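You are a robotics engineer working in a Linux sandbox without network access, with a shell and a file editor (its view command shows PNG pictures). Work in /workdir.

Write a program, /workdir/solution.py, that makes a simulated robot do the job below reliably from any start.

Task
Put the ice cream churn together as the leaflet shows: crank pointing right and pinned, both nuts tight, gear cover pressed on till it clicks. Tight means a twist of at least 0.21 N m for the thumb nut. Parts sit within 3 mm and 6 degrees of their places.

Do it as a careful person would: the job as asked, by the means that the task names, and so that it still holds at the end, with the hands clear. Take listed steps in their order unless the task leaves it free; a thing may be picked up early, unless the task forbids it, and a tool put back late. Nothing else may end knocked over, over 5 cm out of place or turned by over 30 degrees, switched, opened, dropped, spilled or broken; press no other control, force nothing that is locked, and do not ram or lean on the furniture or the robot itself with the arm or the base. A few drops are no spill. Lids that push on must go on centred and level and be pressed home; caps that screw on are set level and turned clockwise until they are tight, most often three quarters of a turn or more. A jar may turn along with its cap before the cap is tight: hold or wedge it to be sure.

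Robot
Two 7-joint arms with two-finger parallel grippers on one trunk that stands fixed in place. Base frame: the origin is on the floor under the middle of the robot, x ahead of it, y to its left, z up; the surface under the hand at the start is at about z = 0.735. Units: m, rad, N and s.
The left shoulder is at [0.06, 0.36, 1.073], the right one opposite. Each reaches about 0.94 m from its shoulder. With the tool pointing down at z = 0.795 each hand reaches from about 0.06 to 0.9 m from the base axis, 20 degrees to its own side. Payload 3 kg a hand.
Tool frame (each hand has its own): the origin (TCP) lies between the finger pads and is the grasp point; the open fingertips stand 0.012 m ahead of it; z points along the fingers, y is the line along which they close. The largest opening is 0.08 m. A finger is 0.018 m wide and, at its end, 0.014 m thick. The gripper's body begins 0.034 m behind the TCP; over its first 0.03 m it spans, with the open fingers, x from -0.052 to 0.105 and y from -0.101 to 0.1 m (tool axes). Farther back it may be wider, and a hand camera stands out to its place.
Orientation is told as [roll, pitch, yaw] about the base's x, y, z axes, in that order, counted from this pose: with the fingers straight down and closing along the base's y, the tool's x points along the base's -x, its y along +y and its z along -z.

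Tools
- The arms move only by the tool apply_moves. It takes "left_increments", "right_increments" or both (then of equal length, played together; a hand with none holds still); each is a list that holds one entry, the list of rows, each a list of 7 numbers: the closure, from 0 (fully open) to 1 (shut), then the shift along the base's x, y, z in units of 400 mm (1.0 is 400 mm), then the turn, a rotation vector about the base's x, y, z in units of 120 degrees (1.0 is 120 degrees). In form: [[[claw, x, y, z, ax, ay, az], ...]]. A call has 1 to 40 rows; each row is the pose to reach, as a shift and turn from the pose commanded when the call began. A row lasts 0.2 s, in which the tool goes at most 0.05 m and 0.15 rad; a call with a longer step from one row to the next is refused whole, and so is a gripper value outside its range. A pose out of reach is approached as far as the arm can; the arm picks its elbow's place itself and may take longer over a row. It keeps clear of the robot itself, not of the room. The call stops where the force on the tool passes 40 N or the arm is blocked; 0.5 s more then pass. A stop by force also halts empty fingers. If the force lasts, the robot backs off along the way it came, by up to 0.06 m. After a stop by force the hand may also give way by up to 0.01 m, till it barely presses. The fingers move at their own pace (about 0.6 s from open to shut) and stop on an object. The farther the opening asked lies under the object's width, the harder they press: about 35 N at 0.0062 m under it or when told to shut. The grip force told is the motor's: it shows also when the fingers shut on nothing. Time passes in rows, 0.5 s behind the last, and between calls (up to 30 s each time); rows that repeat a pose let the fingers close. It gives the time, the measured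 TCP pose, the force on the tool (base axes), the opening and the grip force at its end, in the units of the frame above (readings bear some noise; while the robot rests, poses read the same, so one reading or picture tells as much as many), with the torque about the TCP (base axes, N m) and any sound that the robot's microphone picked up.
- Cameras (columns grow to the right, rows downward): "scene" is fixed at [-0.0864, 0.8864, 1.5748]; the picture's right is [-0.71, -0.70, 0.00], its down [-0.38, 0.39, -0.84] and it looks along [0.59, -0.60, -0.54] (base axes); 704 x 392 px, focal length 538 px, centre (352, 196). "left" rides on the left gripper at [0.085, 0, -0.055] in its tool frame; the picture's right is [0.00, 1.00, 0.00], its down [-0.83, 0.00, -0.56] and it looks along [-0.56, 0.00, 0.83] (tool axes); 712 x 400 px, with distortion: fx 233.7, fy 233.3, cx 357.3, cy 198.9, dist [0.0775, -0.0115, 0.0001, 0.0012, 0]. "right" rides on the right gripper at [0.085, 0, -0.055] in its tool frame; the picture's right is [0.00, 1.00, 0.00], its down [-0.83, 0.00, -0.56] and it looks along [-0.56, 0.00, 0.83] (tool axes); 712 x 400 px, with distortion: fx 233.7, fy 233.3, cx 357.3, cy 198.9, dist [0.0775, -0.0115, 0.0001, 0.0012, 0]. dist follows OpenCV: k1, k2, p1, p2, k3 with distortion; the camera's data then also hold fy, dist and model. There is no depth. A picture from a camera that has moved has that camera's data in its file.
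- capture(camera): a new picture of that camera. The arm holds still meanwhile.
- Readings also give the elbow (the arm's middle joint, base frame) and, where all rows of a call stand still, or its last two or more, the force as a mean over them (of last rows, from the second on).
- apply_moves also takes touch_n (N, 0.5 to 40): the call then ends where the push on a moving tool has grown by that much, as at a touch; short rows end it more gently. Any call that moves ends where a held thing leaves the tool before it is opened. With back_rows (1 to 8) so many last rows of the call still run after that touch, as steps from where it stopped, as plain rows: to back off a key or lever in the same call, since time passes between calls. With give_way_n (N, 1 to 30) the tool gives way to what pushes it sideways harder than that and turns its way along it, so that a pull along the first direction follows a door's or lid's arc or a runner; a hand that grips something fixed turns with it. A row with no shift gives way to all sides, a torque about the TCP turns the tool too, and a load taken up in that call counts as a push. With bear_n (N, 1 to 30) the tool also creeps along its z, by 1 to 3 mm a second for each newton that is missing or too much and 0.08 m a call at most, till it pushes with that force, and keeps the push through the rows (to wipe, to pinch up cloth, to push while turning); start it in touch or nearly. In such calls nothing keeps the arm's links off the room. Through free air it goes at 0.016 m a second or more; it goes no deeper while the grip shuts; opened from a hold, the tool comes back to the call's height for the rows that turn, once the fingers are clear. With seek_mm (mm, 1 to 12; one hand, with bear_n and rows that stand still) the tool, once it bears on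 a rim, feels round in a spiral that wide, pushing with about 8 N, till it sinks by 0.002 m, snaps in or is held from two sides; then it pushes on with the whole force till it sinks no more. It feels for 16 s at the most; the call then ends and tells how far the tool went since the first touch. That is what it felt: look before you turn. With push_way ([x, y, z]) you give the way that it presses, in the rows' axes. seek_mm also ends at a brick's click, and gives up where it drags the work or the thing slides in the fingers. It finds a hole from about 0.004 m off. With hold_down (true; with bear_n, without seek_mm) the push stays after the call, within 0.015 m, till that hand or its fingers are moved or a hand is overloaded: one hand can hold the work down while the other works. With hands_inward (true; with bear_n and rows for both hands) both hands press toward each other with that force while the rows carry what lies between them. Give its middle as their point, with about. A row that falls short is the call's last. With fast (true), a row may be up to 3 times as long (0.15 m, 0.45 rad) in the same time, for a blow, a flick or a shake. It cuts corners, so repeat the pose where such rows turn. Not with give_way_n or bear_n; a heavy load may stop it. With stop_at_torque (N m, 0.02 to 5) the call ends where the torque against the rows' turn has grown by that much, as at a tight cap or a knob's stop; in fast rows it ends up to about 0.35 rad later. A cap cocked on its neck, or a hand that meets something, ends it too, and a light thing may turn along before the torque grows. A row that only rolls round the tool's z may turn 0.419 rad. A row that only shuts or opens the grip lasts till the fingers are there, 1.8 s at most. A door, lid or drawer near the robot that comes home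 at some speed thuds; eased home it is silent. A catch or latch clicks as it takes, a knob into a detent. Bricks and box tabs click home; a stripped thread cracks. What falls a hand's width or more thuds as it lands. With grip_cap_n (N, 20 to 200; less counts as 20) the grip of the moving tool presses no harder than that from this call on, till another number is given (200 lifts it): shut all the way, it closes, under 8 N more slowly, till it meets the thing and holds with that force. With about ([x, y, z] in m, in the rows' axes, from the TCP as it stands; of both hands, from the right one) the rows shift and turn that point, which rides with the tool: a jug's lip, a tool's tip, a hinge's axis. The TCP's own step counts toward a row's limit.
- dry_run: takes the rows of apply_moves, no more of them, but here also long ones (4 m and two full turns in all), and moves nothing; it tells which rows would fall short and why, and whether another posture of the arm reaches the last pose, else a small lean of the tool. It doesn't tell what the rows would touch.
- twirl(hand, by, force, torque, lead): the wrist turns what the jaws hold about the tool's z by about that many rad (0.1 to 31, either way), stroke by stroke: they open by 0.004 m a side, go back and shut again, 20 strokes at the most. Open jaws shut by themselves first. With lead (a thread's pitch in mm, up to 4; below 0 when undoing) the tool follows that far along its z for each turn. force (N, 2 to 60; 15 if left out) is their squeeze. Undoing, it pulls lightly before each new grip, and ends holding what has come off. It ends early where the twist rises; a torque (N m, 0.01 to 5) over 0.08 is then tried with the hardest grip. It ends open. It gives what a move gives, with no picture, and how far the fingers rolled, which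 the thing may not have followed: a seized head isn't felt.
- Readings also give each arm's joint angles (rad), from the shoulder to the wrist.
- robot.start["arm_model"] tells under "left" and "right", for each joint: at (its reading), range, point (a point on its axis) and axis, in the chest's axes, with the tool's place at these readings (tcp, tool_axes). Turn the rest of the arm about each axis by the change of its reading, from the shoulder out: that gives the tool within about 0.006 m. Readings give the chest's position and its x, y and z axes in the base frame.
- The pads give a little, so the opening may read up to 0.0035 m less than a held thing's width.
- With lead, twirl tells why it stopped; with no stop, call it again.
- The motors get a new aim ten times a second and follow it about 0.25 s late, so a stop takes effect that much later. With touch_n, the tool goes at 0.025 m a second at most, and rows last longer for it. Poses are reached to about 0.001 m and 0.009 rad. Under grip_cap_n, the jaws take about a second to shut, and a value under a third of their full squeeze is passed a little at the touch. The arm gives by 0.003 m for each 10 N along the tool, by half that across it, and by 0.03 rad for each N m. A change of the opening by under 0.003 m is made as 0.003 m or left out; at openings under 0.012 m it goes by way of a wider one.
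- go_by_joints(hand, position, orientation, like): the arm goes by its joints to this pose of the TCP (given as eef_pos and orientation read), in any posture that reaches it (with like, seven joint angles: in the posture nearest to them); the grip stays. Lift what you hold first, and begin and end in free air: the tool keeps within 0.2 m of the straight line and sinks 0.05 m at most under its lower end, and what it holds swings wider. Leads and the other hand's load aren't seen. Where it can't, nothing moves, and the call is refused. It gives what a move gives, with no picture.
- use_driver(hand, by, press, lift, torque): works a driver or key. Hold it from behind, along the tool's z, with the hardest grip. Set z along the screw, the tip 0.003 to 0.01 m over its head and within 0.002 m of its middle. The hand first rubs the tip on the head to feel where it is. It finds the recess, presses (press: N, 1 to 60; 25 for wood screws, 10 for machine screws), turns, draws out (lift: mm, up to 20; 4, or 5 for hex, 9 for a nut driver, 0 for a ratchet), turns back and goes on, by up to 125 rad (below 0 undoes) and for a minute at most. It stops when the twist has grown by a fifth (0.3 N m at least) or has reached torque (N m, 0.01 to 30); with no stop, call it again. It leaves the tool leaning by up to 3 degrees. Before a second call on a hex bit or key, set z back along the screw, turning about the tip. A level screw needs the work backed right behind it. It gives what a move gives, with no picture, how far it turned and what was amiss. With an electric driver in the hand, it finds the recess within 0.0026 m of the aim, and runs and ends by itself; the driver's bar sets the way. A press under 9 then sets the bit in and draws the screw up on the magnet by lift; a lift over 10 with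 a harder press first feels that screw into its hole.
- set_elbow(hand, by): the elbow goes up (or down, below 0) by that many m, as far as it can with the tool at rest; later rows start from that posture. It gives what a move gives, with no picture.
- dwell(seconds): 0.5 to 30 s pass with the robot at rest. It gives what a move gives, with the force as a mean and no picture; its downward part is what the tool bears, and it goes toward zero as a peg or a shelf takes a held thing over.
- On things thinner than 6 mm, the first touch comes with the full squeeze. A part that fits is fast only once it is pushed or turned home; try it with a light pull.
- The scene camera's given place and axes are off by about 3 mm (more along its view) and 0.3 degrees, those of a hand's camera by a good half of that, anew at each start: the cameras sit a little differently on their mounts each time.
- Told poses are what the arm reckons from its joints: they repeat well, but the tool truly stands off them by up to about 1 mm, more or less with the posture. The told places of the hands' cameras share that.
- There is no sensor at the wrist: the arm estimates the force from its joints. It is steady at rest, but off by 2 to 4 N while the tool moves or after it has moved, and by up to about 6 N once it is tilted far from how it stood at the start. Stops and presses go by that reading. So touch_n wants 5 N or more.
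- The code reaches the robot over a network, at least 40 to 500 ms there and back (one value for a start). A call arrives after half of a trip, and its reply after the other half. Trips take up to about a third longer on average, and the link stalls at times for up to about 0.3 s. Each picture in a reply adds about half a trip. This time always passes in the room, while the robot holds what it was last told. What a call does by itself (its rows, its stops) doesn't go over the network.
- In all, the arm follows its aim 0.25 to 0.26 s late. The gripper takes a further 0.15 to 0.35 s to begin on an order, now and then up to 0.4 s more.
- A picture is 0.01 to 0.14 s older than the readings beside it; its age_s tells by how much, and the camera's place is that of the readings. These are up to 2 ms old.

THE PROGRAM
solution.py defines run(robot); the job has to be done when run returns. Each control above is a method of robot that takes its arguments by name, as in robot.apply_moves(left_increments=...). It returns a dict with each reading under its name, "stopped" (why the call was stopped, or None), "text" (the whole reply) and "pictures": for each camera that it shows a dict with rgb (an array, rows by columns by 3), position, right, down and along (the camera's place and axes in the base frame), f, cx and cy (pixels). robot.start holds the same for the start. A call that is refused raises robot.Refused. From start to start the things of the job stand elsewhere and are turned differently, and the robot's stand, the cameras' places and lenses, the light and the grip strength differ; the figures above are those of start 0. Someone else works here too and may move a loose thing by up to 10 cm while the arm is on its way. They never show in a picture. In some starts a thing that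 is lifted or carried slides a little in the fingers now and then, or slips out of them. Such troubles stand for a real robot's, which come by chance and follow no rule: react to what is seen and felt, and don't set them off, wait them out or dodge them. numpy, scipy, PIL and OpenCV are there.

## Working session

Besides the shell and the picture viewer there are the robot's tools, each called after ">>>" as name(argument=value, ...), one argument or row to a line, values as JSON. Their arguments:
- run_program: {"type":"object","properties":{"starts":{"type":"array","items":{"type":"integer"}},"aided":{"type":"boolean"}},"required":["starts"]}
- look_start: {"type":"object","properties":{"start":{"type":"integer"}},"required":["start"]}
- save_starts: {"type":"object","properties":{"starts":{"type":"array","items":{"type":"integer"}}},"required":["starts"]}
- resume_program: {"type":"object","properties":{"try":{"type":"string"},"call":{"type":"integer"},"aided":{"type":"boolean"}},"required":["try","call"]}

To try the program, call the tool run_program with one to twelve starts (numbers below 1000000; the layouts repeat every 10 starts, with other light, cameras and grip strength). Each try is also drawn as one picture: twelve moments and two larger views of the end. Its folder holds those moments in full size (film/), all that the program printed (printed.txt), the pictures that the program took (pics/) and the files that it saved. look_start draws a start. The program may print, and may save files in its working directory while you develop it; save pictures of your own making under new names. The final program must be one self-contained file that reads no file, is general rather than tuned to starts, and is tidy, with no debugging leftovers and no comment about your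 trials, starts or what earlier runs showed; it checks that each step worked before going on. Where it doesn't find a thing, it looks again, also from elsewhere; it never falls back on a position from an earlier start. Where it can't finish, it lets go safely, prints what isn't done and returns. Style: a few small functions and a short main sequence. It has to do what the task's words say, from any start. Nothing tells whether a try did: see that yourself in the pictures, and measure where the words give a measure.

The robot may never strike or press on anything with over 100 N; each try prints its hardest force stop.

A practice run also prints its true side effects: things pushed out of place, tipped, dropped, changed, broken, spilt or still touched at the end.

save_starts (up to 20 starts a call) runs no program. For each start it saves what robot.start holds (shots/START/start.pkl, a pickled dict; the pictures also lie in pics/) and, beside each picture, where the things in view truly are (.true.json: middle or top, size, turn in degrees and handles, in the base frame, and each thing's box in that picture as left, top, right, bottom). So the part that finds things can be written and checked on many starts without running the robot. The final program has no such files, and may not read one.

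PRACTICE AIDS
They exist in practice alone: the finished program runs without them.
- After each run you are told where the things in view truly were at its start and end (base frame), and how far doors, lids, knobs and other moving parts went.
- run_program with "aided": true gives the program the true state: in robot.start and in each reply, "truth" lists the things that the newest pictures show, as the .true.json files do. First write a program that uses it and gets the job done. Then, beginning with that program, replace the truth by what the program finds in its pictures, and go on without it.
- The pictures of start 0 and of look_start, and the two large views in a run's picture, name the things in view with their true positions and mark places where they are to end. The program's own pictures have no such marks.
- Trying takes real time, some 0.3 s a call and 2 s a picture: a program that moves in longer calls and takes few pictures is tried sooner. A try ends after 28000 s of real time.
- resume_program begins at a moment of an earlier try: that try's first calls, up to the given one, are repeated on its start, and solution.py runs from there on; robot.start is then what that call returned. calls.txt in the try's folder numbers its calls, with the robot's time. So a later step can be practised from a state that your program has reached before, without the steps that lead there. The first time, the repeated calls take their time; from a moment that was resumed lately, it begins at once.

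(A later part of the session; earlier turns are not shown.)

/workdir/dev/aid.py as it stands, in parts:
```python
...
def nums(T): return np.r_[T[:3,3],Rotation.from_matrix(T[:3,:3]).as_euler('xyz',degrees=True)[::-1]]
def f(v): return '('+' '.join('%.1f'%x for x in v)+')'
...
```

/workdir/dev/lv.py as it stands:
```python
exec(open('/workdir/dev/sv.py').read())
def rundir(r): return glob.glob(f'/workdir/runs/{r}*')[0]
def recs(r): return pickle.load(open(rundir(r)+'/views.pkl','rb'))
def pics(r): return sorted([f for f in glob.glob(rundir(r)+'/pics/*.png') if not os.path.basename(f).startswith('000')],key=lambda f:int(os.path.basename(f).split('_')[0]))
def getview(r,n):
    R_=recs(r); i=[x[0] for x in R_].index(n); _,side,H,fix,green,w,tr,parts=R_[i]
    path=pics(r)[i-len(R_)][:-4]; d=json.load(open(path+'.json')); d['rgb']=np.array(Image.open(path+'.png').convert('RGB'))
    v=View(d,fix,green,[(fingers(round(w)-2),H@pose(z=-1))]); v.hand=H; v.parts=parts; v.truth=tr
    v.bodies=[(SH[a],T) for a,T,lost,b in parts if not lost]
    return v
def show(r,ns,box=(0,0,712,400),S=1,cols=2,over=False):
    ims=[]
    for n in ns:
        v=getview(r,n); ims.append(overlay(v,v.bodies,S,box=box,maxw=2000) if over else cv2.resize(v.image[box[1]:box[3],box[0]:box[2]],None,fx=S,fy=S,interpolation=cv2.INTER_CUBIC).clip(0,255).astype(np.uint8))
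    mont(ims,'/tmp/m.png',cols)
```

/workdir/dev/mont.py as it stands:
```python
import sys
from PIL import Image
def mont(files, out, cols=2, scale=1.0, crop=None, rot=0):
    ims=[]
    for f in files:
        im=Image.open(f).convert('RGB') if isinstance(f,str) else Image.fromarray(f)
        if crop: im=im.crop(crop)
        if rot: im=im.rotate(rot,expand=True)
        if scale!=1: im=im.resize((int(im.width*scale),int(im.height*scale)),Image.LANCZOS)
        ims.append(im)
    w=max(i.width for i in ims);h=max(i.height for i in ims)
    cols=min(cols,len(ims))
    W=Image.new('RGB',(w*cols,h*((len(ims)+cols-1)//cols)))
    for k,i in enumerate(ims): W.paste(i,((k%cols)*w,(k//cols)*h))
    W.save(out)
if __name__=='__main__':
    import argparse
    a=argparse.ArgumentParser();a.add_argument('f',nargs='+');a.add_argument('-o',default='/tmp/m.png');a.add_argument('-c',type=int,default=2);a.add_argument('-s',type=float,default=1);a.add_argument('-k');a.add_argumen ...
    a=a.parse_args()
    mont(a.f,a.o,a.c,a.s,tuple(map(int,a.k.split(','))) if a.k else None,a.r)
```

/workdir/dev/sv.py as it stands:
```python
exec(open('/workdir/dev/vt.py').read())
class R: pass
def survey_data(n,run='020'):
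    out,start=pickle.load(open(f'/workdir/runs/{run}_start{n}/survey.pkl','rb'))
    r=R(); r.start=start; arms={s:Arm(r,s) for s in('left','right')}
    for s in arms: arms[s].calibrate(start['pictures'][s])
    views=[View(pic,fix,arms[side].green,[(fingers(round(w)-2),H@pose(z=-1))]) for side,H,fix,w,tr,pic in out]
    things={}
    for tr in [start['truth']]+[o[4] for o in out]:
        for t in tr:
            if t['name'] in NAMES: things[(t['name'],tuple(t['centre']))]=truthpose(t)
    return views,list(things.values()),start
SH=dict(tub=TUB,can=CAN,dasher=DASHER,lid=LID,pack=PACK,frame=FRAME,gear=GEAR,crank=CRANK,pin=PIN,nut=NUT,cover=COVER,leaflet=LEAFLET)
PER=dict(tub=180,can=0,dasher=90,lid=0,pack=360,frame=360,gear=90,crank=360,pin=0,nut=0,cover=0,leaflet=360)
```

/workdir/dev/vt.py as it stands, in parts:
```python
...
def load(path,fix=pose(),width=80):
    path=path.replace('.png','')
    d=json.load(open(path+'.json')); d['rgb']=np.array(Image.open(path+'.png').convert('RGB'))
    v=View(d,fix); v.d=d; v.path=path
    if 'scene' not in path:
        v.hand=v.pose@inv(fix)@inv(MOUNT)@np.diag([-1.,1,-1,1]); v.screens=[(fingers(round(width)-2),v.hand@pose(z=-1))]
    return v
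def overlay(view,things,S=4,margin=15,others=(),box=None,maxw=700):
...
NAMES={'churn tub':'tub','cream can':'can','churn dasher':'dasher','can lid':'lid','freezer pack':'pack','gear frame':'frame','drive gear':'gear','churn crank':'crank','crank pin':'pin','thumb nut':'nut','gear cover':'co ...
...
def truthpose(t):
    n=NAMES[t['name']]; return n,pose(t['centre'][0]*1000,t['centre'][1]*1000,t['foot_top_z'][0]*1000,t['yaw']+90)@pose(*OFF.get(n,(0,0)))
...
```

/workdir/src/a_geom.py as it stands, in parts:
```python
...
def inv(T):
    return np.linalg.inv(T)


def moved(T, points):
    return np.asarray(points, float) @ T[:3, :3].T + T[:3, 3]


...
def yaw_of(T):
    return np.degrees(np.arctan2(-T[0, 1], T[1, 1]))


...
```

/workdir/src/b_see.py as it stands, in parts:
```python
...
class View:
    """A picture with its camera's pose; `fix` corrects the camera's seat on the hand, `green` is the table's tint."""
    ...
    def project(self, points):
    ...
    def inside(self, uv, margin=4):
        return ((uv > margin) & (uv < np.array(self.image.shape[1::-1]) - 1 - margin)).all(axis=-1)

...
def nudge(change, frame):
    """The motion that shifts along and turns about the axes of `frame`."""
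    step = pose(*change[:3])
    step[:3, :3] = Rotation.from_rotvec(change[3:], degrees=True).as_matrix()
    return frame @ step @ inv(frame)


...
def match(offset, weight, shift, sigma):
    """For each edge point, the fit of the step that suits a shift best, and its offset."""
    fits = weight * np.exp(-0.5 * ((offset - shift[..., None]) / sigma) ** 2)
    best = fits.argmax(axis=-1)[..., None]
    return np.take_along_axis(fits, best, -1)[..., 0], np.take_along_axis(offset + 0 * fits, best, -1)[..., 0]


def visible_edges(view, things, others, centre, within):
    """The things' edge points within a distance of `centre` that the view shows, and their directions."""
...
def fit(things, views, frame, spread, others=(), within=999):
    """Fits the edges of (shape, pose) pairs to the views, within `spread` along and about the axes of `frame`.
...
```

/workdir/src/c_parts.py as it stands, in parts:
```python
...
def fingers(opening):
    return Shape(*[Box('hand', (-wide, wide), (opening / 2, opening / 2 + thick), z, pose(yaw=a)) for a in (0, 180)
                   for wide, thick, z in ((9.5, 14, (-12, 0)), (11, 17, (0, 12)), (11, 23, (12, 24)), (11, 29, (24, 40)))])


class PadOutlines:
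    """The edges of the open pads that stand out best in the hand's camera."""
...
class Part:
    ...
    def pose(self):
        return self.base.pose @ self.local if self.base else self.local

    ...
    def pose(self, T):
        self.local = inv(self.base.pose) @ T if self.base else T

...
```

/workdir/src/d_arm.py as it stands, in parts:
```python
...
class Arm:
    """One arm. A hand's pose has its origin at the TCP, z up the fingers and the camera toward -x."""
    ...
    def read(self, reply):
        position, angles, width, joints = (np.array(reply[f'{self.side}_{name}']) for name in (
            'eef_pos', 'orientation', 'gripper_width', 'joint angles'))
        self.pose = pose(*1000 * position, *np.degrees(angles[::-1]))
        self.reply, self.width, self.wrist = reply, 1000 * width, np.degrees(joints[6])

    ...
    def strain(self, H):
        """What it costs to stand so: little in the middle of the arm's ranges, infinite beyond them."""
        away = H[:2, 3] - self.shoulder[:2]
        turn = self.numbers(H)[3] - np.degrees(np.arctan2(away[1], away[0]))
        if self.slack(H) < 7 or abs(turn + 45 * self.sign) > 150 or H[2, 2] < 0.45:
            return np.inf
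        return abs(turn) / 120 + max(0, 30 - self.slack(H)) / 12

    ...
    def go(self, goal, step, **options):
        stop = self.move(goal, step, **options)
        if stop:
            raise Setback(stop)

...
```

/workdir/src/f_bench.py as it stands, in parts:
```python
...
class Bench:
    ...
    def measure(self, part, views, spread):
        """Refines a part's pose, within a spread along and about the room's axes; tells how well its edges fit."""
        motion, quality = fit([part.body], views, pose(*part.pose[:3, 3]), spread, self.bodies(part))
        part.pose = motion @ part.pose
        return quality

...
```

```bash
cd /workdir && awk '/^#(7[0-9]|8[0-9]|9[0-4]|17[0-9]|18[0-9]|19[0-9]|20[0-9]) /' runs/025_start3/log.txt | cut -c1-120; echo ...; awk '/^#(39[8-9]|4[0-4][0-9]) /' runs/025_start3/log.txt | cut -c1-120 | head -30
```

```text
#71     l (725.9 77.6 837.8 -49.1 -7.8 0.4) F (1.3 -1.5 1.1) w75.0 TOUCH 
#71   in can (0.3 0.4 0.4 -0.2 0.1 0.2)
#74   meas can q0.67 d (-0.1 -0.1 0.0 0.0) true-est (1.0 0.7 -0.0) yaw 0 tilt 0/0
#74 ===== dasher t=163 cpu 44
#74 take dasher left (838.4 413.1 854.0 -3.8 0.0 0.0) cost 0.5
#77   meas dasher q0.63 d (0.3 -0.4 0.0 -0.1) true-est (-0.0 1.2 1.0) yaw -0 tilt 0/0
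#80   meas dasher q0.63 d (-0.1 0.1 0.0 0.2) true-est (-0.1 1.1 1.0) yaw -0 tilt 0/0
#84   took w8.4
#88   held dasher q0.39 d (-1.5 -0.1 -0.5 -0.3 0.6 -0.0) true-est (2.6 0.2 -1.0) yaw -6 tilt 0/1
#88   churn q0.75 d (0.3 -0.3 0.0 0.1)
#91     l (728.6 76.8 874.6 -3.8 -0.3 -0.1) F (-1.4 -0.1 4.2) w8.7 TOUCH 
#91   in dasher (0.4 -0.1 1.9 -0.4 -0.1 -0.2)
#94   meas dasher q0.37 d (0.3 0.0 0.0 -0.0) true-est (1.6 0.3 1.0) yaw -6 tilt 0/0
#94 ===== lid t=196 cpu 46
#94 take lid left (732.7 303.2 759.0 -44.2 0.0 0.0) cost 0.4
#172     l (665.2 80.5 855.2 176.3 0.3 -0.5) F (1.0 -0.4 0.4) w22.3 TOUCH 
#172   in pack (-0.7 0.2 0.3 -0.5 0.1 -0.2)
#175   meas pack q0.76 d (0.2 -0.4 0.0 -0.0) true-est (-0.0 0.2 0.2) yaw 0 tilt 0/0
#175 ===== frame t=338 cpu 59
#175 take frame right (888.7 -143.0 753.0 -175.4 32.0 0.0) cost 7.5
#181   meas frame q0.66 d (1.0 3.8 0.0 0.1) true-est (-2.6 -3.4 -0.3) yaw 0 tilt 0/0
#184   meas frame q0.55 d (-0.6 -0.9 0.0 0.2) true-est (-2.1 -2.4 -0.3) yaw 0 tilt 0/0
#188   took w22.0
#192   held frame q0.36 d (0.9 -0.1 -0.1 0.5 -0.2 -0.0) true-est (-1.7 0.4 0.7) yaw 0 tilt 0/0
#192   churn q0.66 d (0.3 2.0 0.0 0.1)
#194     r (689.1 81.4 900.1 176.1 32.6 -0.1) F (2.7 2.7 -2.1) w22.0 TOUCH 
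#196   BEAR 8 moved (-0.2 -1.7 -14.2)
#199   OFFSET (0.3 -1.4 4.6)
#199   held frame q0.37 d (0.0 -0.2 -0.6 0.1 -0.2 -0.0) true-est (-1.5 -0.1 0.7) yaw -1 tilt 0/0
#199   churn q0.65 d (0.2 0.5 0.0 -0.0)
#201     r (689.5 83.2 900.9 176.2 32.6 -0.1) F (-0.2 1.5 -2.8) w22.0 TOUCH 
#203   BEAR 8 moved (-1.0 0.6 -1.0)
#206   held frame q0.39 d (-0.0 -0.2 -0.5 0.0 -0.1 0.0) true-est (-1.4 -0.5 1.7) yaw 0 tilt 0/0
#206   churn q0.65 d (-0.2 -0.3 0.0 0.1)
#208     r (690.7 81.6 900.6 177.1 32.4 -0.2) F (-0.3 3.3 -1.6) w22.0 TOUCH 
...
#398 RECOVER <run_path>.Setback: the frame does not go in
#398 PUT DOWN frame (926.2 -136.9 735.0 4.5 0.0 0.0)
#402   OFFSET (0.3 -0.4 3.6)
#402   held frame q0.61 d (0.2 0.1 -0.3 0.0 -0.1 -0.0) true-est (-1.8 -2.3 0.5) yaw -0 tilt 1/1
#403     r (890.2 -141.9 753.0 -175.6 32.1 0.0) F (0.2 1.6 -0.2) w22.0 TOUCH 
#406 take frame right (889.7 -140.2 753.0 -175.6 32.0 0.0) cost 7.6
#409   meas frame q0.66 d (1.0 0.6 0.0 -0.1) true-est (-2.9 -2.1 -0.3) yaw -0 tilt 0/0
#412   meas frame q0.59 d (-0.9 -0.2 0.0 0.2) true-est (-2.0 -1.7 -0.3) yaw -0 tilt 0/0
#416   took w22.0
#420   held frame q0.40 d (0.7 -0.2 -0.4 0.1 -0.2 -0.0) true-est (-1.9 -0.3 0.8) yaw -1 tilt 0/0
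#420   churn q0.68 d (-0.0 -0.2 0.0 -0.0)
#422     r (689.7 82.2 901.3 176.4 32.5 -0.2) F (1.0 2.4 -0.3) w22.0 TOUCH 
#424   BEAR 8 moved (-0.2 -0.1 0.0)
#427   held frame q0.44 d (-0.0 -0.2 -0.6 -0.1 -0.1 0.0) true-est (-1.4 0.0 1.5) yaw -0 tilt 0/0
#427   churn q0.66 d (0.3 0.0 0.0 -0.0)
#429     r (690.2 82.1 901.2 176.4 32.5 -0.2) F (-0.4 4.0 -1.3) w22.0 TOUCH 
#431   BEAR 8 moved (0.0 -0.3 -0.2)
#434   held frame q0.44 d (0.3 -0.2 -0.3 -0.0 -0.1 -0.0) true-est (-1.8 -0.8 1.6) yaw -1 tilt 0/0
#434   churn q0.67 d (-0.2 0.2 0.0 0.0)
#436     r (690.5 82.2 901.0 177.5 33.0 -0.1) F (1.2 1.4 -1.3) w22.0 TOUCH 
#438   BEAR 8 moved (0.1 -0.6 -0.3)
#441   OFFSET (-0.1 -1.0 1.8)
#441   held frame q0.47 d (-0.5 -0.1 -0.0 -0.0 0.1 0.0) true-est (-2.1 -0.7 1.7) yaw 0 tilt 0/0
#441   churn q0.67 d (0.4 -0.1 0.0 -0.0)
#443     r (688.4 82.9 901.3 175.5 32.4 -0.2) F (0.1 2.6 -0.8) w22.0 TOUCH 
#445   BEAR 8 moved (-0.2 0.0 -0.6)
#448   OFFSET (0.1 -0.2 2.1)
#448   held frame q0.45 d (0.0 -0.1 -0.1 0.1 0.0 -0.0) true-est (-2.3 -0.4 1.9) yaw -0 tilt 1/1
#448   churn q0.69 d (-0.1 0.0 0.0 0.0)
```

```bash
cd /workdir && cat dev/vt.py; cat > /tmp/cal.py <<'EOF'
exec(open('/workdir/dev/lv.py').read())
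import sys
from scipy.optimize import least_squares
# for each run/arm: fit a 6-dof camera correction from true poses of loose things
for run in sys.argv[1:]:
    R_=recs(run)
    for side in ('left','right'):
        rows=[]
        for r in R_:
            if r[1]!=side or not r[6]: continue
            if r[0]>330: break
            v=getview(run,r[0])
            for t in r[6]:
                if t['name'] not in NAMES or NAMES[t['name']] not in ('can','lid','nut','gear','cover','frame','pack') or t['tilt']>0 or t['centre'][2]>0.795: continue
                name,T=truthpose(t)
                if abs(T[2,3]-735)>1.5 or np.linalg.norm(T[:3,3]-v.eye)>330 or not v.inside(v.project(T[:3,3][None]),40)[0]: continue
                m,q=fit([(SH[name],T)],[v],pose(*T[:3,3]),(2,2,0,0,0,1))
                if q>0.55: rows.append((r[0],name,(m@T)[:3,3]-T[:3,3],v.hand,np.linalg.norm(T[:3,3]-v.eye)))
        if not rows: continue
        e=np.array([r[2] for r in rows]); eh=np.array([r[2]@pose(yaw=yaw_of(r[3]))[:3,:3] for r in rows]); d=np.array([r[4] for r in rows]); yaw=np.array([yaw_of(r[3]) for r in rows])
        fx=[r[3] for r in R_ if r[1]==side][0]
        print(run,side,len(rows),'fix',fx[:3,3].round(1),'world',e.mean(0)[:2].round(1),e.std(0)[:2].round(1),'hand',eh.mean(0)[:2].round(1),eh.std(0)[:2].round(1),'near',eh[d<220].mean(0)[:2].round(1),'far',eh[d>=220].mean(0)[:2].round(1), 'flipped',eh[abs(yaw)>120].mean(0)[:2].round(1) if (abs(yaw)>120).any() else '')
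EOF
python3 /tmp/cal.py 023_start4 025_start0 025_start2 025_start3 025_start5 2>&1 | grep -v Warn
```

```text
import sys, json, glob, time, os, pickle
sys.path.insert(0,'/workdir/dev')
from PIL import Image
from mont import mont
for f in sorted(glob.glob('/workdir/src/*.py')): exec(compile(open(f).read(),f,'exec'))
np.set_printoptions(precision=1,suppress=True,linewidth=200)
MOUNT=np.eye(4); MOUNT[:3,:3]=np.array([[0,1,0],[-0.8268,0,-0.5625],[-0.5625,0,0.8268]]).T; MOUNT[:3,3]=[85,0,-55]
def nums(T): return np.r_[T[:3,3],Rotation.from_matrix(T[:3,:3]).as_euler('xyz',degrees=True)[::-1]]
def load(path,fix=pose(),width=80):
    path=path.replace('.png','')
    d=json.load(open(path+'.json')); d['rgb']=np.array(Image.open(path+'.png').convert('RGB'))
    v=View(d,fix); v.d=d; v.path=path
    if 'scene' not in path:
        v.hand=v.pose@inv(fix)@inv(MOUNT)@np.diag([-1.,1,-1,1]); v.screens=[(fingers(round(width)-2),v.hand@pose(z=-1))]
    return v
def overlay(view,things,S=4,margin=15,others=(),box=None,maxw=700):
    uv=view.project(visible_edges(view,things,others,view.eye,9999)[0]); H,W=view.image.shape[:2]
    if len(uv)==0 and not box: return np.zeros((10,10,3),np.uint8)
    if box: x0,y0,x1,y1=box
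    else: x0,y0=np.maximum(uv.min(0)-margin,0).astype(int); x1,y1=np.minimum(uv.max(0)+margin,[W,H]).astype(int)
    S=min(S,maxw/max(x1-x0,y1-y0))
    im=cv2.resize(view.image[y0:y1,x0:x1],None,fx=S,fy=S,interpolation=cv2.INTER_CUBIC).clip(0,255).astype(np.uint8)
    for u in (uv-[x0,y0]+0.5)*S-0.5: cv2.circle(im,tuple(np.round(u*16).astype(int)),12 if S>2 else 7,(255,0,255),-1,cv2.LINE_AA,4)
    return im
NAMES={'churn tub':'tub','cream can':'can','churn dasher':'dasher','can lid':'lid','freezer pack':'pack','gear frame':'frame','drive gear':'gear','churn crank':'crank','crank pin':'pin','thumb nut':'nut','gear cover':'cover','leaflet':'leaflet'}
OFF={'frame':(30,0),'crank':(30,35),'pack':(10,0),'leaflet':(-96,0)}
def truthpose(t):
    n=NAMES[t['name']]; return n,pose(t['centre'][0]*1000,t['centre'][1]*1000,t['foot_top_z'][0]*1000,t['yaw']+90)@pose(*OFF.get(n,(0,0)))
def startthings(s):
    out={}
    for c in ('scene','left','right'):
        for t in json.load(open(f'/workdir/shots/{s}/pics/000_{c}.true.json'))['things']:
            if t['name'] in NAMES: out[(t['name'],tuple(t['centre']))]=truthpose(t)
    return [list(x) for x in out.values()]
class FakeRobot:
    def __init__(s,n): s.start=pickle.load(open(f'/workdir/shots/{n}/start.pkl','rb'))
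  print(run,side,len(rows),'fix',fx[:3,3].round(1),'world',e.mean(0)[:2].round(1),e.std(0)[:2].round(1),'hand',eh.mean(0)[:2].round(1),eh.std(0)[:2].round(1),'near',eh[d<220].mean(0)[:2].round(1),'far',eh[d>=220].mean(0)[:2].round(1), 'flipped',eh[abs(yaw)>120].mean(0)[:2].round(1) if (abs(yaw)>120).any() else '')
  ret = um.true_divide(
023_start4 left 21 fix [-0.5  0.6  1.6] world [0.7 0.8] [0.6 0.4] hand [0.6 0.5] [0.8 0.7] near [0.3 0.2] far [0.7 0.6] flipped [-1.3 -0.2]
023_start4 right 7 fix [ 0.3  0.4 -0.6] world [-0.2  0.1] [0.5 0.3] hand [-0.2  0.2] [0.5 0.3] near [-0.6  0.3] far [0.1 0.1] flipped 
025_start0 left 37 fix [ 0.8 -0.2 -0.3] world [0.3 1. ] [0.4 0.5] hand [-0.   0.9] [0.6 0.5] near [0.1 0.8] far [-0.1  1. ] flipped [-0.1 -1. ]
025_start0 right 4 fix [ 0.9 -1.7 -5.8] world [ 0.2 -0.1] [0.5 0.3] hand [ 0.1 -0.1] [0.5 0.3] near [-0.4 -0.3] far [ 0.3 -0. ] flipped 
025_start2 left 33 fix [ 0.2  1.1 -1.2] world [-1.2 -0. ] [0.9 0.8] hand [-1.1 -0.3] [0.9 1. ] near [-1.1 -0.3] far [-1.  -0.3] flipped 
025_start2 right 7 fix [ 0.9 -0.9 -0.3] world [-0.3 -1.3] [0.5 0.8] hand [-0.5 -1.3] [0.5 0.7] near [-0.4 -0.3] far [-0.5 -1.7] flipped 
025_start3 left 19 fix [-2.2  0.7 -1.3] world [-0.3 -0.6] [0.5 0.5] hand [-0.2 -0.7] [0.5 0.4] near [-0.2 -0.9] far [-0.2 -0.7] flipped 
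025_start3 right 4 fix [ 0.5  0.1 -0.3] world [1.6 2.3] [0.4 0.1] hand [-1.7 -2.1] [0.4 0.1] near [-1.7 -2.1] far [nan nan] flipped [-1.7 -2.1]
025_start5 left 26 fix [-0.   0.1  1. ] world [-1.3 -0.9] [0.7 0.4] hand [-0.9 -1.2] [0.7 0.6] near [-1.8 -1.2] far [-0.5 -1.2] flipped [0.8 1. ]
025_start5 right 15 fix [-0.3  1.1 -2.3] world [0.5 0.7] [1.2 1.5] hand [1.1 0.5] [1.1 1.4] near [1.3 0.9] far [1.1 0.4] flipped 
```

```bash
cd /workdir && cat > /tmp/cal2.py <<'EOF'
exec(open('/workdir/dev/lv.py').read())
import sys
# (a) pad calibration repeated on each open-finger picture; (b) 6-dof camera fit against true poses with a world offset
for run in sys.argv[1:]:
    R_=recs(run)
    for side in ('left','right'):
        rs=[r for r in R_ if r[1]==side]; fixes=[]
        for r in [r for r in rs if r[5]>79][:8]:
            v=getview(run,r[0]); v.pose=v.pose@inv(r[3]); v.eye=v.pose[:3,3]; v.screens=[]; H=r[2]
            gs=[H@pose(d,0,-d)@inv(H) for d in (0,3,-3)]
            g,m,q=max([(g,*fit([(PadOutlines(),g@H)],[v],H,(1.5,1.5,1.5,0,0,0))) for g in gs],key=lambda f:f[2])
            fixes.append(np.r_[(inv(v.pose)@inv(m@g)@v.pose)[:3,3],q])
        fixes=np.array(fixes)
        data=[]
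        for r in rs:
            if not r[6] or len(data)>24: continue
            v=getview(run,r[0]); th=[]
            for t in r[6]:
                if t['name'] in NAMES and NAMES[t['name']] in ('can','lid','nut','gear','cover','frame','pack','tub') and t['tilt']==0:
                    name,T=truthpose(t)
                    if abs(T[2,3]-735)<1.5 and np.linalg.norm(T[:3,3]-v.eye)<400: th.append((SH[name],T))
            if th: data.append((v,th,v.pose@inv(r[3])))
        fix=rs[0][3].copy(); W=pose(); tot=np.r_[nums(fix)[:3],np.zeros(6)]; spread=np.array([2,2,3,.2,.2,.2,1,1,1.])
        for reach,sig in ((6,2),(4,1.2),(4,0.9)):
            rows=[]
            for v,th,told in data:
                v.pose=told@fix; v.eye=v.pose[:3,3]
                p,w=visible_edges(v,[(s,W@T) for s,T in th],[b for b in v.bodies if min(np.linalg.norm(b[1][:3,3]-T[:3,3]) for s,T in th)>10],v.eye,999)
                if len(p)<10: continue
                o,wt,sl=measure(v,p,w,pose(),reach); own=measure(v,p,w,v.pose,reach)[2]
                rows.append((o,wt*min(1,150/len(p)),np.c_[-own,sl[:,:3]]))
            o,wt,sl=(np.concatenate(x) for x in zip(*rows)); sl=sl*spread; x=np.zeros(9)
            for _ in range(10):
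                fits,tg=match(o,wt,sl@x,sig); x=np.linalg.solve(sl.T*fits@sl+4*np.eye(9),sl.T*fits@tg-4*tot/spread)
            x*=spread; tot+=x; fix=fix@nudge(x[:6],pose()); W=pose(*x[6:])@W
        cam=inv(rs[0][2])@data[0][2] if 0 else None
        padcam=moved(inv(MOUNT),[0,0,0]); eq=moved(fix,padcam)-padcam
        np.set_printoptions(precision=2)
        print(run,side,'used',rs[0][3][:3,3],'| pads',np.median(fixes,0),'sd',fixes.std(0)[:3],'| truth@tcp',eq,'rot',tot[3:6],'world',tot[6:])
EOF
python3 /tmp/cal2.py 023_start4 025_start0 025_start2 025_start3 025_start5 2>&1 | grep -v Warn
```

```text
023_start4 left used [-0.49  0.61  1.59] | pads [-0.44  0.42  1.43  0.89] sd [0.27 0.4  0.27] | truth@tcp [-0.31  0.51  1.85] rot [ 0.14 -0.02 -0.22] world [ 0.56  0.73 -0.07]
023_start4 right used [ 0.32  0.37 -0.6 ] | pads [ 0.08  0.47 -0.62  0.94] sd [0.23 0.18 0.57] | truth@tcp [ 0.09  0.59 -0.29] rot [0.28 0.02 0.05] world [-0.26  0.2  -0.75]
025_start0 left used [ 0.76 -0.19 -0.3 ] | pads [ 0.66 -0.19 -0.5   0.95] sd [0.28 0.28 0.21] | truth@tcp [ 1.07  0.03 -0.17] rot [-0.02 -0.25 -0.16] world [0.19 0.95 0.96]
025_start0 right used [ 0.89 -1.68 -5.81] | pads [ 0.96 -1.32 -5.86  0.96] sd [0.12 0.08 0.13] | truth@tcp [ 0.99 -0.34 -4.19] rot [ 0.26  0.05 -0.02] world [ 1.12 -0.06 -0.47]
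025_start2 left used [ 0.21  1.15 -1.2 ] | pads [ 0.19  1.07 -1.15  0.97] sd [0.25 0.14 0.18] | truth@tcp [-0.    1.35 -1.74] rot [-0.07  0.05 -0.11] world [-0.39  0.05 -0.48]
025_start2 right used [ 0.93 -0.92 -0.29] | pads [ 0.58 -0.35 -0.52  0.96] sd [0.3  0.15 0.15] | truth@tcp [-0.01  0.07 -0.98] rot [0.12 0.15 0.22] world [-0.54 -1.36  1.03]
025_start3 left used [-2.24  0.67 -1.3 ] | pads [-2.    0.57 -1.63  0.96] sd [0.34 0.3  0.22] | truth@tcp [-1.6   0.14 -0.6 ] rot [-0.04 -0.01 -0.1 ] world [ 0.13 -0.24 -1.01]
025_start3 right used [ 0.51  0.1  -0.28] | pads [ 0.46 -0.1  -0.15  0.94] sd [0.27 0.17 0.16] | truth@tcp [1.21 0.35 0.46] rot [-0.04  0.2   0.16] world [ 0.17  1.53 -0.27]
025_start5 left used [-0.03  0.1   0.95] | pads [-0.23  0.08  0.77  0.88] sd [0.43 0.33 0.55] | truth@tcp [0.12 0.22 0.53] rot [-0.07  0.03  0.21] world [-0.34 -0.46 -0.49]
025_start5 right used [-0.28  1.15 -2.31] | pads [-0.3   1.15 -2.48  0.95] sd [0.21 0.31 0.26] | truth@tcp [-0.38  0.38 -2.59] rot [ 0.34 -0.11  0.11] world [-1.02  0.54 -0.05]
```

```bash
cd /workdir && cat > /tmp/a.py <<'EOF'
exec(open('/workdir/dev/lv.py').read())
v=getview('025_start3',206)
for t in v.truth:
    if t['name'] in('churn tub','gear frame','churn dasher','can lid'): print(t)
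for a,T,l,b in v.parts:
    if a in('tub','frame','dasher'): print(a,nums(T))
print(nums(v.hand))
ims=[overlay(v,v.bodies,2,box=(60,0,660,400),maxw=2000)]
mont(ims,'/tmp/m.png',1)
EOF
python3 /tmp/a.py
```

```text
{'name': 'churn tub', 'centre': [0.726, 0.077, 0.809], 'size': [0.22, 0.169, 0.148], 'yaw': -94.0, 'tilt': 0, 'foot_top_z': [0.735, 0.883]}
{'name': 'churn dasher', 'centre': [0.728, 0.077, 0.817], 'size': [0.067, 0.067, 0.128], 'yaw': -100.0, 'tilt': 0, 'foot_top_z': [0.753, 0.881]}
{'name': 'can lid', 'centre': [0.727, 0.078, 0.851], 'size': [0.084, 0.084, 0.022], 'yaw': -85.0, 'tilt': 0, 'foot_top_z': [0.84, 0.862]}
{'name': 'gear frame', 'centre': [0.696, 0.08, 0.917], 'size': [0.222, 0.155, 0.021], 'yaw': -94.0, 'tilt': 0, 'foot_top_z': [0.906, 0.928]}
tub [726.8  80.  735.   -3.7   0.    0. ]
dasher [727.2  79.9 753.   -4.1   0.    0. ]
frame [726.7  78.1 905.3  -4.3   0.3   0. ]
[689.6  80.6 924.7 175.4  32.   -0.5]
```

View /tmp/m.png

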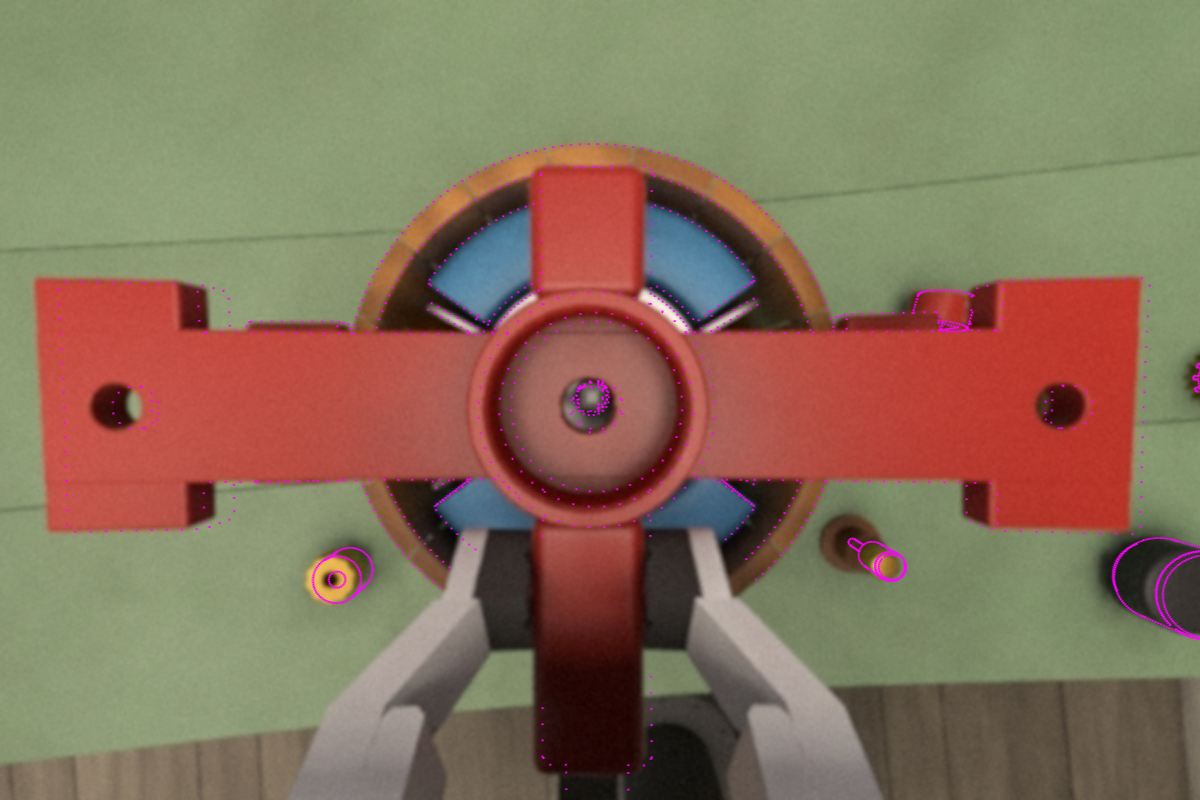

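```bash
cd /workdir && cat > /tmp/a.py <<'EOF'
exec(open('/workdir/dev/lv.py').read())
np.set_printoptions(precision=2)
for run in ('025_start3','025_start0'):
  out={'left':[],'right':[]}
  for r in recs(run):
    if r[0]>260: break
    v=getview(run,r[0]); told=v.pose@inv(r[3]); H=told@inv(MOUNT)@np.diag([-1.,1,-1,1])
    out[r[1]].append(np.r_[r[0],nums(inv(r[2])@H)])
  for s in out:
    a=np.array(out[s]); print(run,s,a.mean(0)[1:],a.std(0)[1:],np.abs(a[:,1:]).max(0))
v=getview('025_start3',206); print(json.load(open(pics('025_start3')[3][:-4]+'.json')))
# pads in the closed-finger picture
v=getview('025_start3',184); print(nums(v.hand))
mont([overlay(getview('025_start3',n),[(fingers(round(w)),getview('025_start3',n).hand)],3,box=(257,200,457,400)) for n,w in ((184,37),(206,22))]+[overlay(getview('025_start3',12 if 12 in [r[0] for r in recs('025_start3')] else 9),[],3,box=(257,200,457,400))][:0],'/tmp/m.png',2)
EOF
sed -i 's/^mont(.*$/ims=[]\nfor n,w in ((184,37),(206,22)):\n    v=getview("025_start3",n); v.screens=[]; im=overlay(v,[(fingers(w),v.hand)],3,box=(257,200,457,400)); u=(v.project(moved(v.hand,[[0,0,-12],[0,0,30]]))-[257,200]+0.5)*3-0.5; cv2.line(im,tuple(u[0].astype(int)),tuple(u[1].astype(int)),(0,255,255),1); ims.append(im)\nmont(ims,"\/tmp\/m.png",2)/' /tmp/a.py; python3 /tmp/a.py
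```

```text
025_start3 left [-0.09  0.08  0.12 -0.06 -0.    0.06] [0.31 0.24 0.25 0.04 0.05 0.05] [1.28 0.52 0.65 0.13 0.15 0.15]
025_start3 right [ 0.02 -0.27 -0.33 -0.07  0.01 -0.  ] [0.23 0.92 0.2  0.03 0.06 0.07] [0.62 1.38 0.86 0.13 0.14 0.14]
025_start0 left [0.11 0.04 0.19 0.02 0.02 0.06] [0.22 0.26 0.3  0.03 0.05 0.05] [0.73 0.75 0.85 0.09 0.11 0.15]
025_start0 right [ 0.89  0.04 -0.51 -0.01 -0.    0.06] [0.23 0.13 0.24 0.02 0.02 0.02] [1.1  0.25 0.99 0.04 0.06 0.08]
{'position': [0.7055, -0.2003, 1.0551], 'right': [0.0004, 1.0, 0.0022], 'down': [0.8274, -0.0016, 0.5615], 'along': [0.5615, 0.0016, -0.8274], 'f': 233.7, 'cx': 357.3, 'cy': 198.9, 'fy': 233.3, 'dist': [0.0775, -0.0115, 0.0001, 0.0012, 0], 'model': 'radial', 'age_s': 0.052}
[ 890.2  -138.7   793.5  -175.73   31.91   -0.11]
```

View /tmp/m.png

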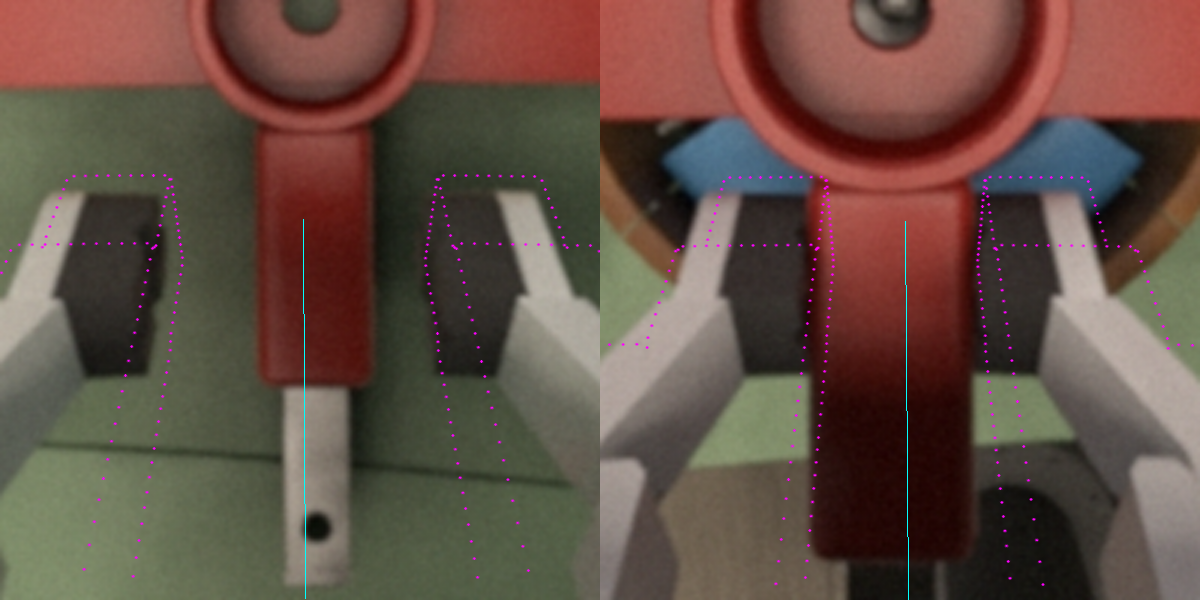

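```bash
cd /workdir && cat > /tmp/a.py <<'EOF'
exec(open('/workdir/dev/lv.py').read())
np.set_printoptions(precision=2)
for run in ('025_start3','025_start0','025_start5','023_start4'):
  out={'left':[],'right':[]}; P=pics(run); R_=recs(run)
  for r,path in zip(R_,P[-len(R_):]):
    d=json.load(open(path[:-4]+'.json')); d['rgb']=np.zeros((2,2,3)); told=View(d).pose; H=told@inv(MOUNT)@np.diag([-1.,1,-1,1])
    out[r[1]].append(np.r_[r[0],H[:3,3]-r[2][:3,3],nums(r[2])[:5]])
  for s in out:
    a=np.array(out[s]); print(run,s,len(a),a.mean(0)[1:4],a.std(0)[1:4])
  if run=='025_start3': print(np.array(out['right'])[:14]); print(np.array(out['right'])[-6:])
EOF
python3 /tmp/a.py 2>&1 | grep -v -i warn
```

```text
025_start3 left 61 [0.02 0.1  0.13] [0.27 0.34 0.25]
025_start3 right 138 [ 0.14  0.8  -0.19] [0.2  0.25 0.25]
[[   8.      0.18    0.48   -0.12  599.6   -58.8   999.4     0.      0.11]
 [  10.      0.14    1.29   -0.4   790.3  -201.5  1000.4     0.      0.11]
 [  31.      0.04    0.69   -0.23  601.    -59.8  1000.      0.      0.  ]
 [  33.     -0.29    0.96   -0.45  789.9  -200.3  1000.      0.      0.11]
 [  52.      0.27    1.1    -0.35  599.3   -59.6  1000.6     0.      0.11]
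 [  54.     -0.27    1.29   -0.2   790.1  -200.1  1000.1     0.      0.  ]
 [ 152.     -0.18    0.89   -0.16  600.1   -59.8   998.9    -0.     -0.23]
 [ 154.     -0.      0.56    0.    789.9  -199.4   999.9     0.      0.  ]
 [ 181.      0.      1.38   -0.36  833.9  -158.2   943.7  -175.1     0.  ]
 [ 184.      0.05    0.92   -0.33  890.2  -138.7   793.5  -175.73   31.91]
 [ 192.     -0.16    0.69   -0.13  688.5    79.9   923.7   176.87   31.97]
 [ 199.      0.24    1.01   -0.42  690.     80.3   929.3   176.53   32.09]
 [ 206.      0.45    1.14   -0.43  689.6    80.6   924.7   175.38   31.97]
 [ 213.      0.24    1.01   -0.27  689.1    80.6   927.7   176.18   31.57]]
[[ 865.      0.25    0.93   -0.15  767.5  -127.2   934.4    89.78    0.17]
 [ 868.      0.15    0.94   -0.17  768.9  -125.6   791.5    88.87   -0.11]
 [ 876.     -0.04    0.63   -0.34  766.8  -127.8   775.6    89.38    0.  ]
 [ 880.      0.17    0.76   -0.12  765.8  -127.5   781.     89.9     0.4 ]
 [ 889.     -0.15    0.64   -0.24  599.9   -61.1  1000.3     0.      0.17]
 [ 891.     -0.04    0.67   -0.16  789.5  -198.1   999.7    -0.29   -0.11]]
025_start0 left 56 [0.15 0.05 0.18] [0.19 0.24 0.27]
025_start0 right 29 [ 0.95  0.   -0.26] [0.17 0.21 0.21]
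025_start5 left 60 [-0.2   0.15  0.39] [0.32 0.26 0.38]
025_start5 right 32 [-1.15 -0.   -0.35] [0.27 0.27 0.35]
023_start4 left 52 [-0.03 -0.22  0.16] [0.25 0.29 0.29]
023_start4 right 34 [ 0.44 -0.81 -0.37] [0.25 0.26 0.33]
```

```bash
cd /workdir
cat src/a_geom.py src/b_see.py src/c_parts.py src/d_arm.py - > solution.py <<'EOF'

def run(robot):
    arm=Arm(robot,'left')
    print([np.round(j['range'],2).tolist() for j in robot.start['arm_model']['left']['joints']] if 'joints' in robot.start['arm_model']['left'] else robot.start['arm_model']['left'])
    arm.go(pose(650,300,1000),35)
    shown=0
    for p in ((600,300,760),(620,520,760),(780,330,760),(720,80,900),(620,0,760)):
        for lean in (48,-48):
            out=''
            for yaw in range(-180,180,30):
                H=pose(*p,yaw,lean)
                if arm.strain(H)==np.inf: out+=' -'; continue
                path=arm.path(H,35); path=[path[i] for i in np.linspace(0,len(path)-1,min(len(path),39)).astype(int)]
                path=[path[len(path)//2],path[-1]] if 0 else path
                try: r=robot.dry_run(left_increments=arm.rows(path))
                except robot.Refused as e: out+=' R'; continue
                t=r['text']; bad='short' in t and 'no row' not in t.lower()
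                if shown<1 or (shown<3 and t!=first and len(t)>len(first)+20): print(p,lean,yaw,{k:v for k,v in r.items() if k!='text' and not k.startswith(('left_','right_','chest'))}); shown+=1; first=t if shown==1 else first
                out+=' X' if len(t)>len(first)+20 else ' o'
            print(p,lean,out)
EOF
```

```text
(no output)
```

>>> run_program(
  starts=[4],
)

```text
start 4: the program ran to its end; ended at 34 s after 81 calls; force stops 0; side effects: none; picture: runs/026_start4/film.png
truly, at the start (base frame, m): churn tub middle [0.759, 0.11, 0.809], turned -93.0 degrees; cream can middle [0.874, 0.291, 0.784], turned -111.0 degrees; churn dasher middle [0.864, 0.406, 0.799], turned -97.0 degrees; can lid middle [0.723, 0.325, 0.746], turned -97.0 degrees; freezer pack middle [0.745, 0.451, 0.79], turned -94.0 degrees; freezer pack middle [0.641, 0.463, 0.79], turned -65.0 degrees; gear frame middle [0.86, -0.161, 0.745], turned -103.0 degrees; drive gear middle [0.706, -0.281, 0.748], turned -108.0 degrees; churn crank middle [0.621, -0.136, 0.747], turned -88.0 degrees; crank pin middle [0.625, -0.065, 0.753], turned -90.0 degrees; thumb nut middle [0.603, 0.309, 0.744], turned -89.0 degrees; thumb nut middle [0.602, 0.237, 0.744], turned -81.0 degrees; gear cover middle [0.62, -0.256, 0.747], turned -70.0 degrees
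truly, at the end (base frame, m): churn tub middle [0.759, 0.11, 0.809], turned -93.0 degrees; cream can middle [0.874, 0.291, 0.784], turned -111.0 degrees; churn dasher middle [0.864, 0.406, 0.799], turned -97.0 degrees; can lid middle [0.723, 0.325, 0.746], turned -97.0 degrees; freezer pack middle [0.745, 0.451, 0.79], turned -94.0 degrees; freezer pack middle [0.641, 0.463, 0.79], turned -65.0 degrees; gear frame middle [0.86, -0.161, 0.745], turned -103.0 degrees; drive gear middle [0.706, -0.281, 0.748], turned -108.0 degrees; churn crank middle [0.621, -0.136, 0.747], turned -88.0 degrees; crank pin middle [0.625, -0.065, 0.753], turned -90.0 degrees; thumb nut middle [0.603, 0.309, 0.744], turned -89.0 degrees; thumb nut middle [0.602, 0.237, 0.744], turned -81.0 degrees; gear cover middle [0.62, -0.256, 0.747], turned -70.0 degrees
{'at': [0.1583, -0.36216, 0.09268, 2.46615, 0.03892, 1.0355, 0.2255], 'range': [[-2.86234, 2.86234], [-1.72788, 1.72788], [-2.86234, 2.86234], [0.10472, 3.03687], [-2.86234, 2.86234], [-0.57596, 3.12414], [-3.64774, 2.07694]], 'point': [[0.06, 0.36, 0.0], [0.06, 0.36, 0.0], [-0.0506, 0.3776, 0.2955], [0.0241, 0.358, 0.3246], [0.3864, 0.2716, 0.2], [0.3864, 0.2716, 0.2], [0.4723, 0.2519, 0.0931]], 'axis': [[0.0, 0.0, -1.0], [0.1576, 0.9875, 0.0], [0.3499, -0.0558, -0.9351], [0.2424, 0.9696, 0.0328], [-0.8388, 0.1925, 0.5092], [0.2232, 0.9748, -0.0008], [-0.0009, 0.001, 1.0]], 'slides': [False, False, False, False, False, False, False], 'tcp': [0.4724, 0.2518, -0.0069], 'tool_axes': [[-1.0, -0.0005, -0.0009], [-0.0005, 1.0, -0.001], [0.0009, -0.001, -1.0]]}
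(600, 300, 760) 48 -180 {'stopped': None, 'every row is in reach': '', 'pictures': {}}
(600, 300, 760) 48  o o o o o o o o o o - -
(600, 300, 760) -48  o o o o o o o o o o - -
(620, 520, 760) 48  - o o o o o o o o o o -
(620, 520, 760) -48  - o o o o o o o o o o -
(780, 330, 760) 48  o o o o - - - - - o - -
(780, 330, 760) -48  - - - o o o o o o o - -
(720, 80, 900) 48 150 {'stopped': None, 'left hand would fall short': 'row 27 (row 27: joint 7 at its end (1 is at the shoulder); short by 0.0 m and 0.209 rad; another posture of the arm reaches the last pose)', 'pictures': {}}
(720, 80, 900) 48  o o o o - - - - o - - X
(720, 80, 900) -48  - - o o o o o o o - - -
(620, 0, 760) 48  o o o o - - - o o - - o
(620, 0, 760) -48  - o o o o o o o o - - -
```

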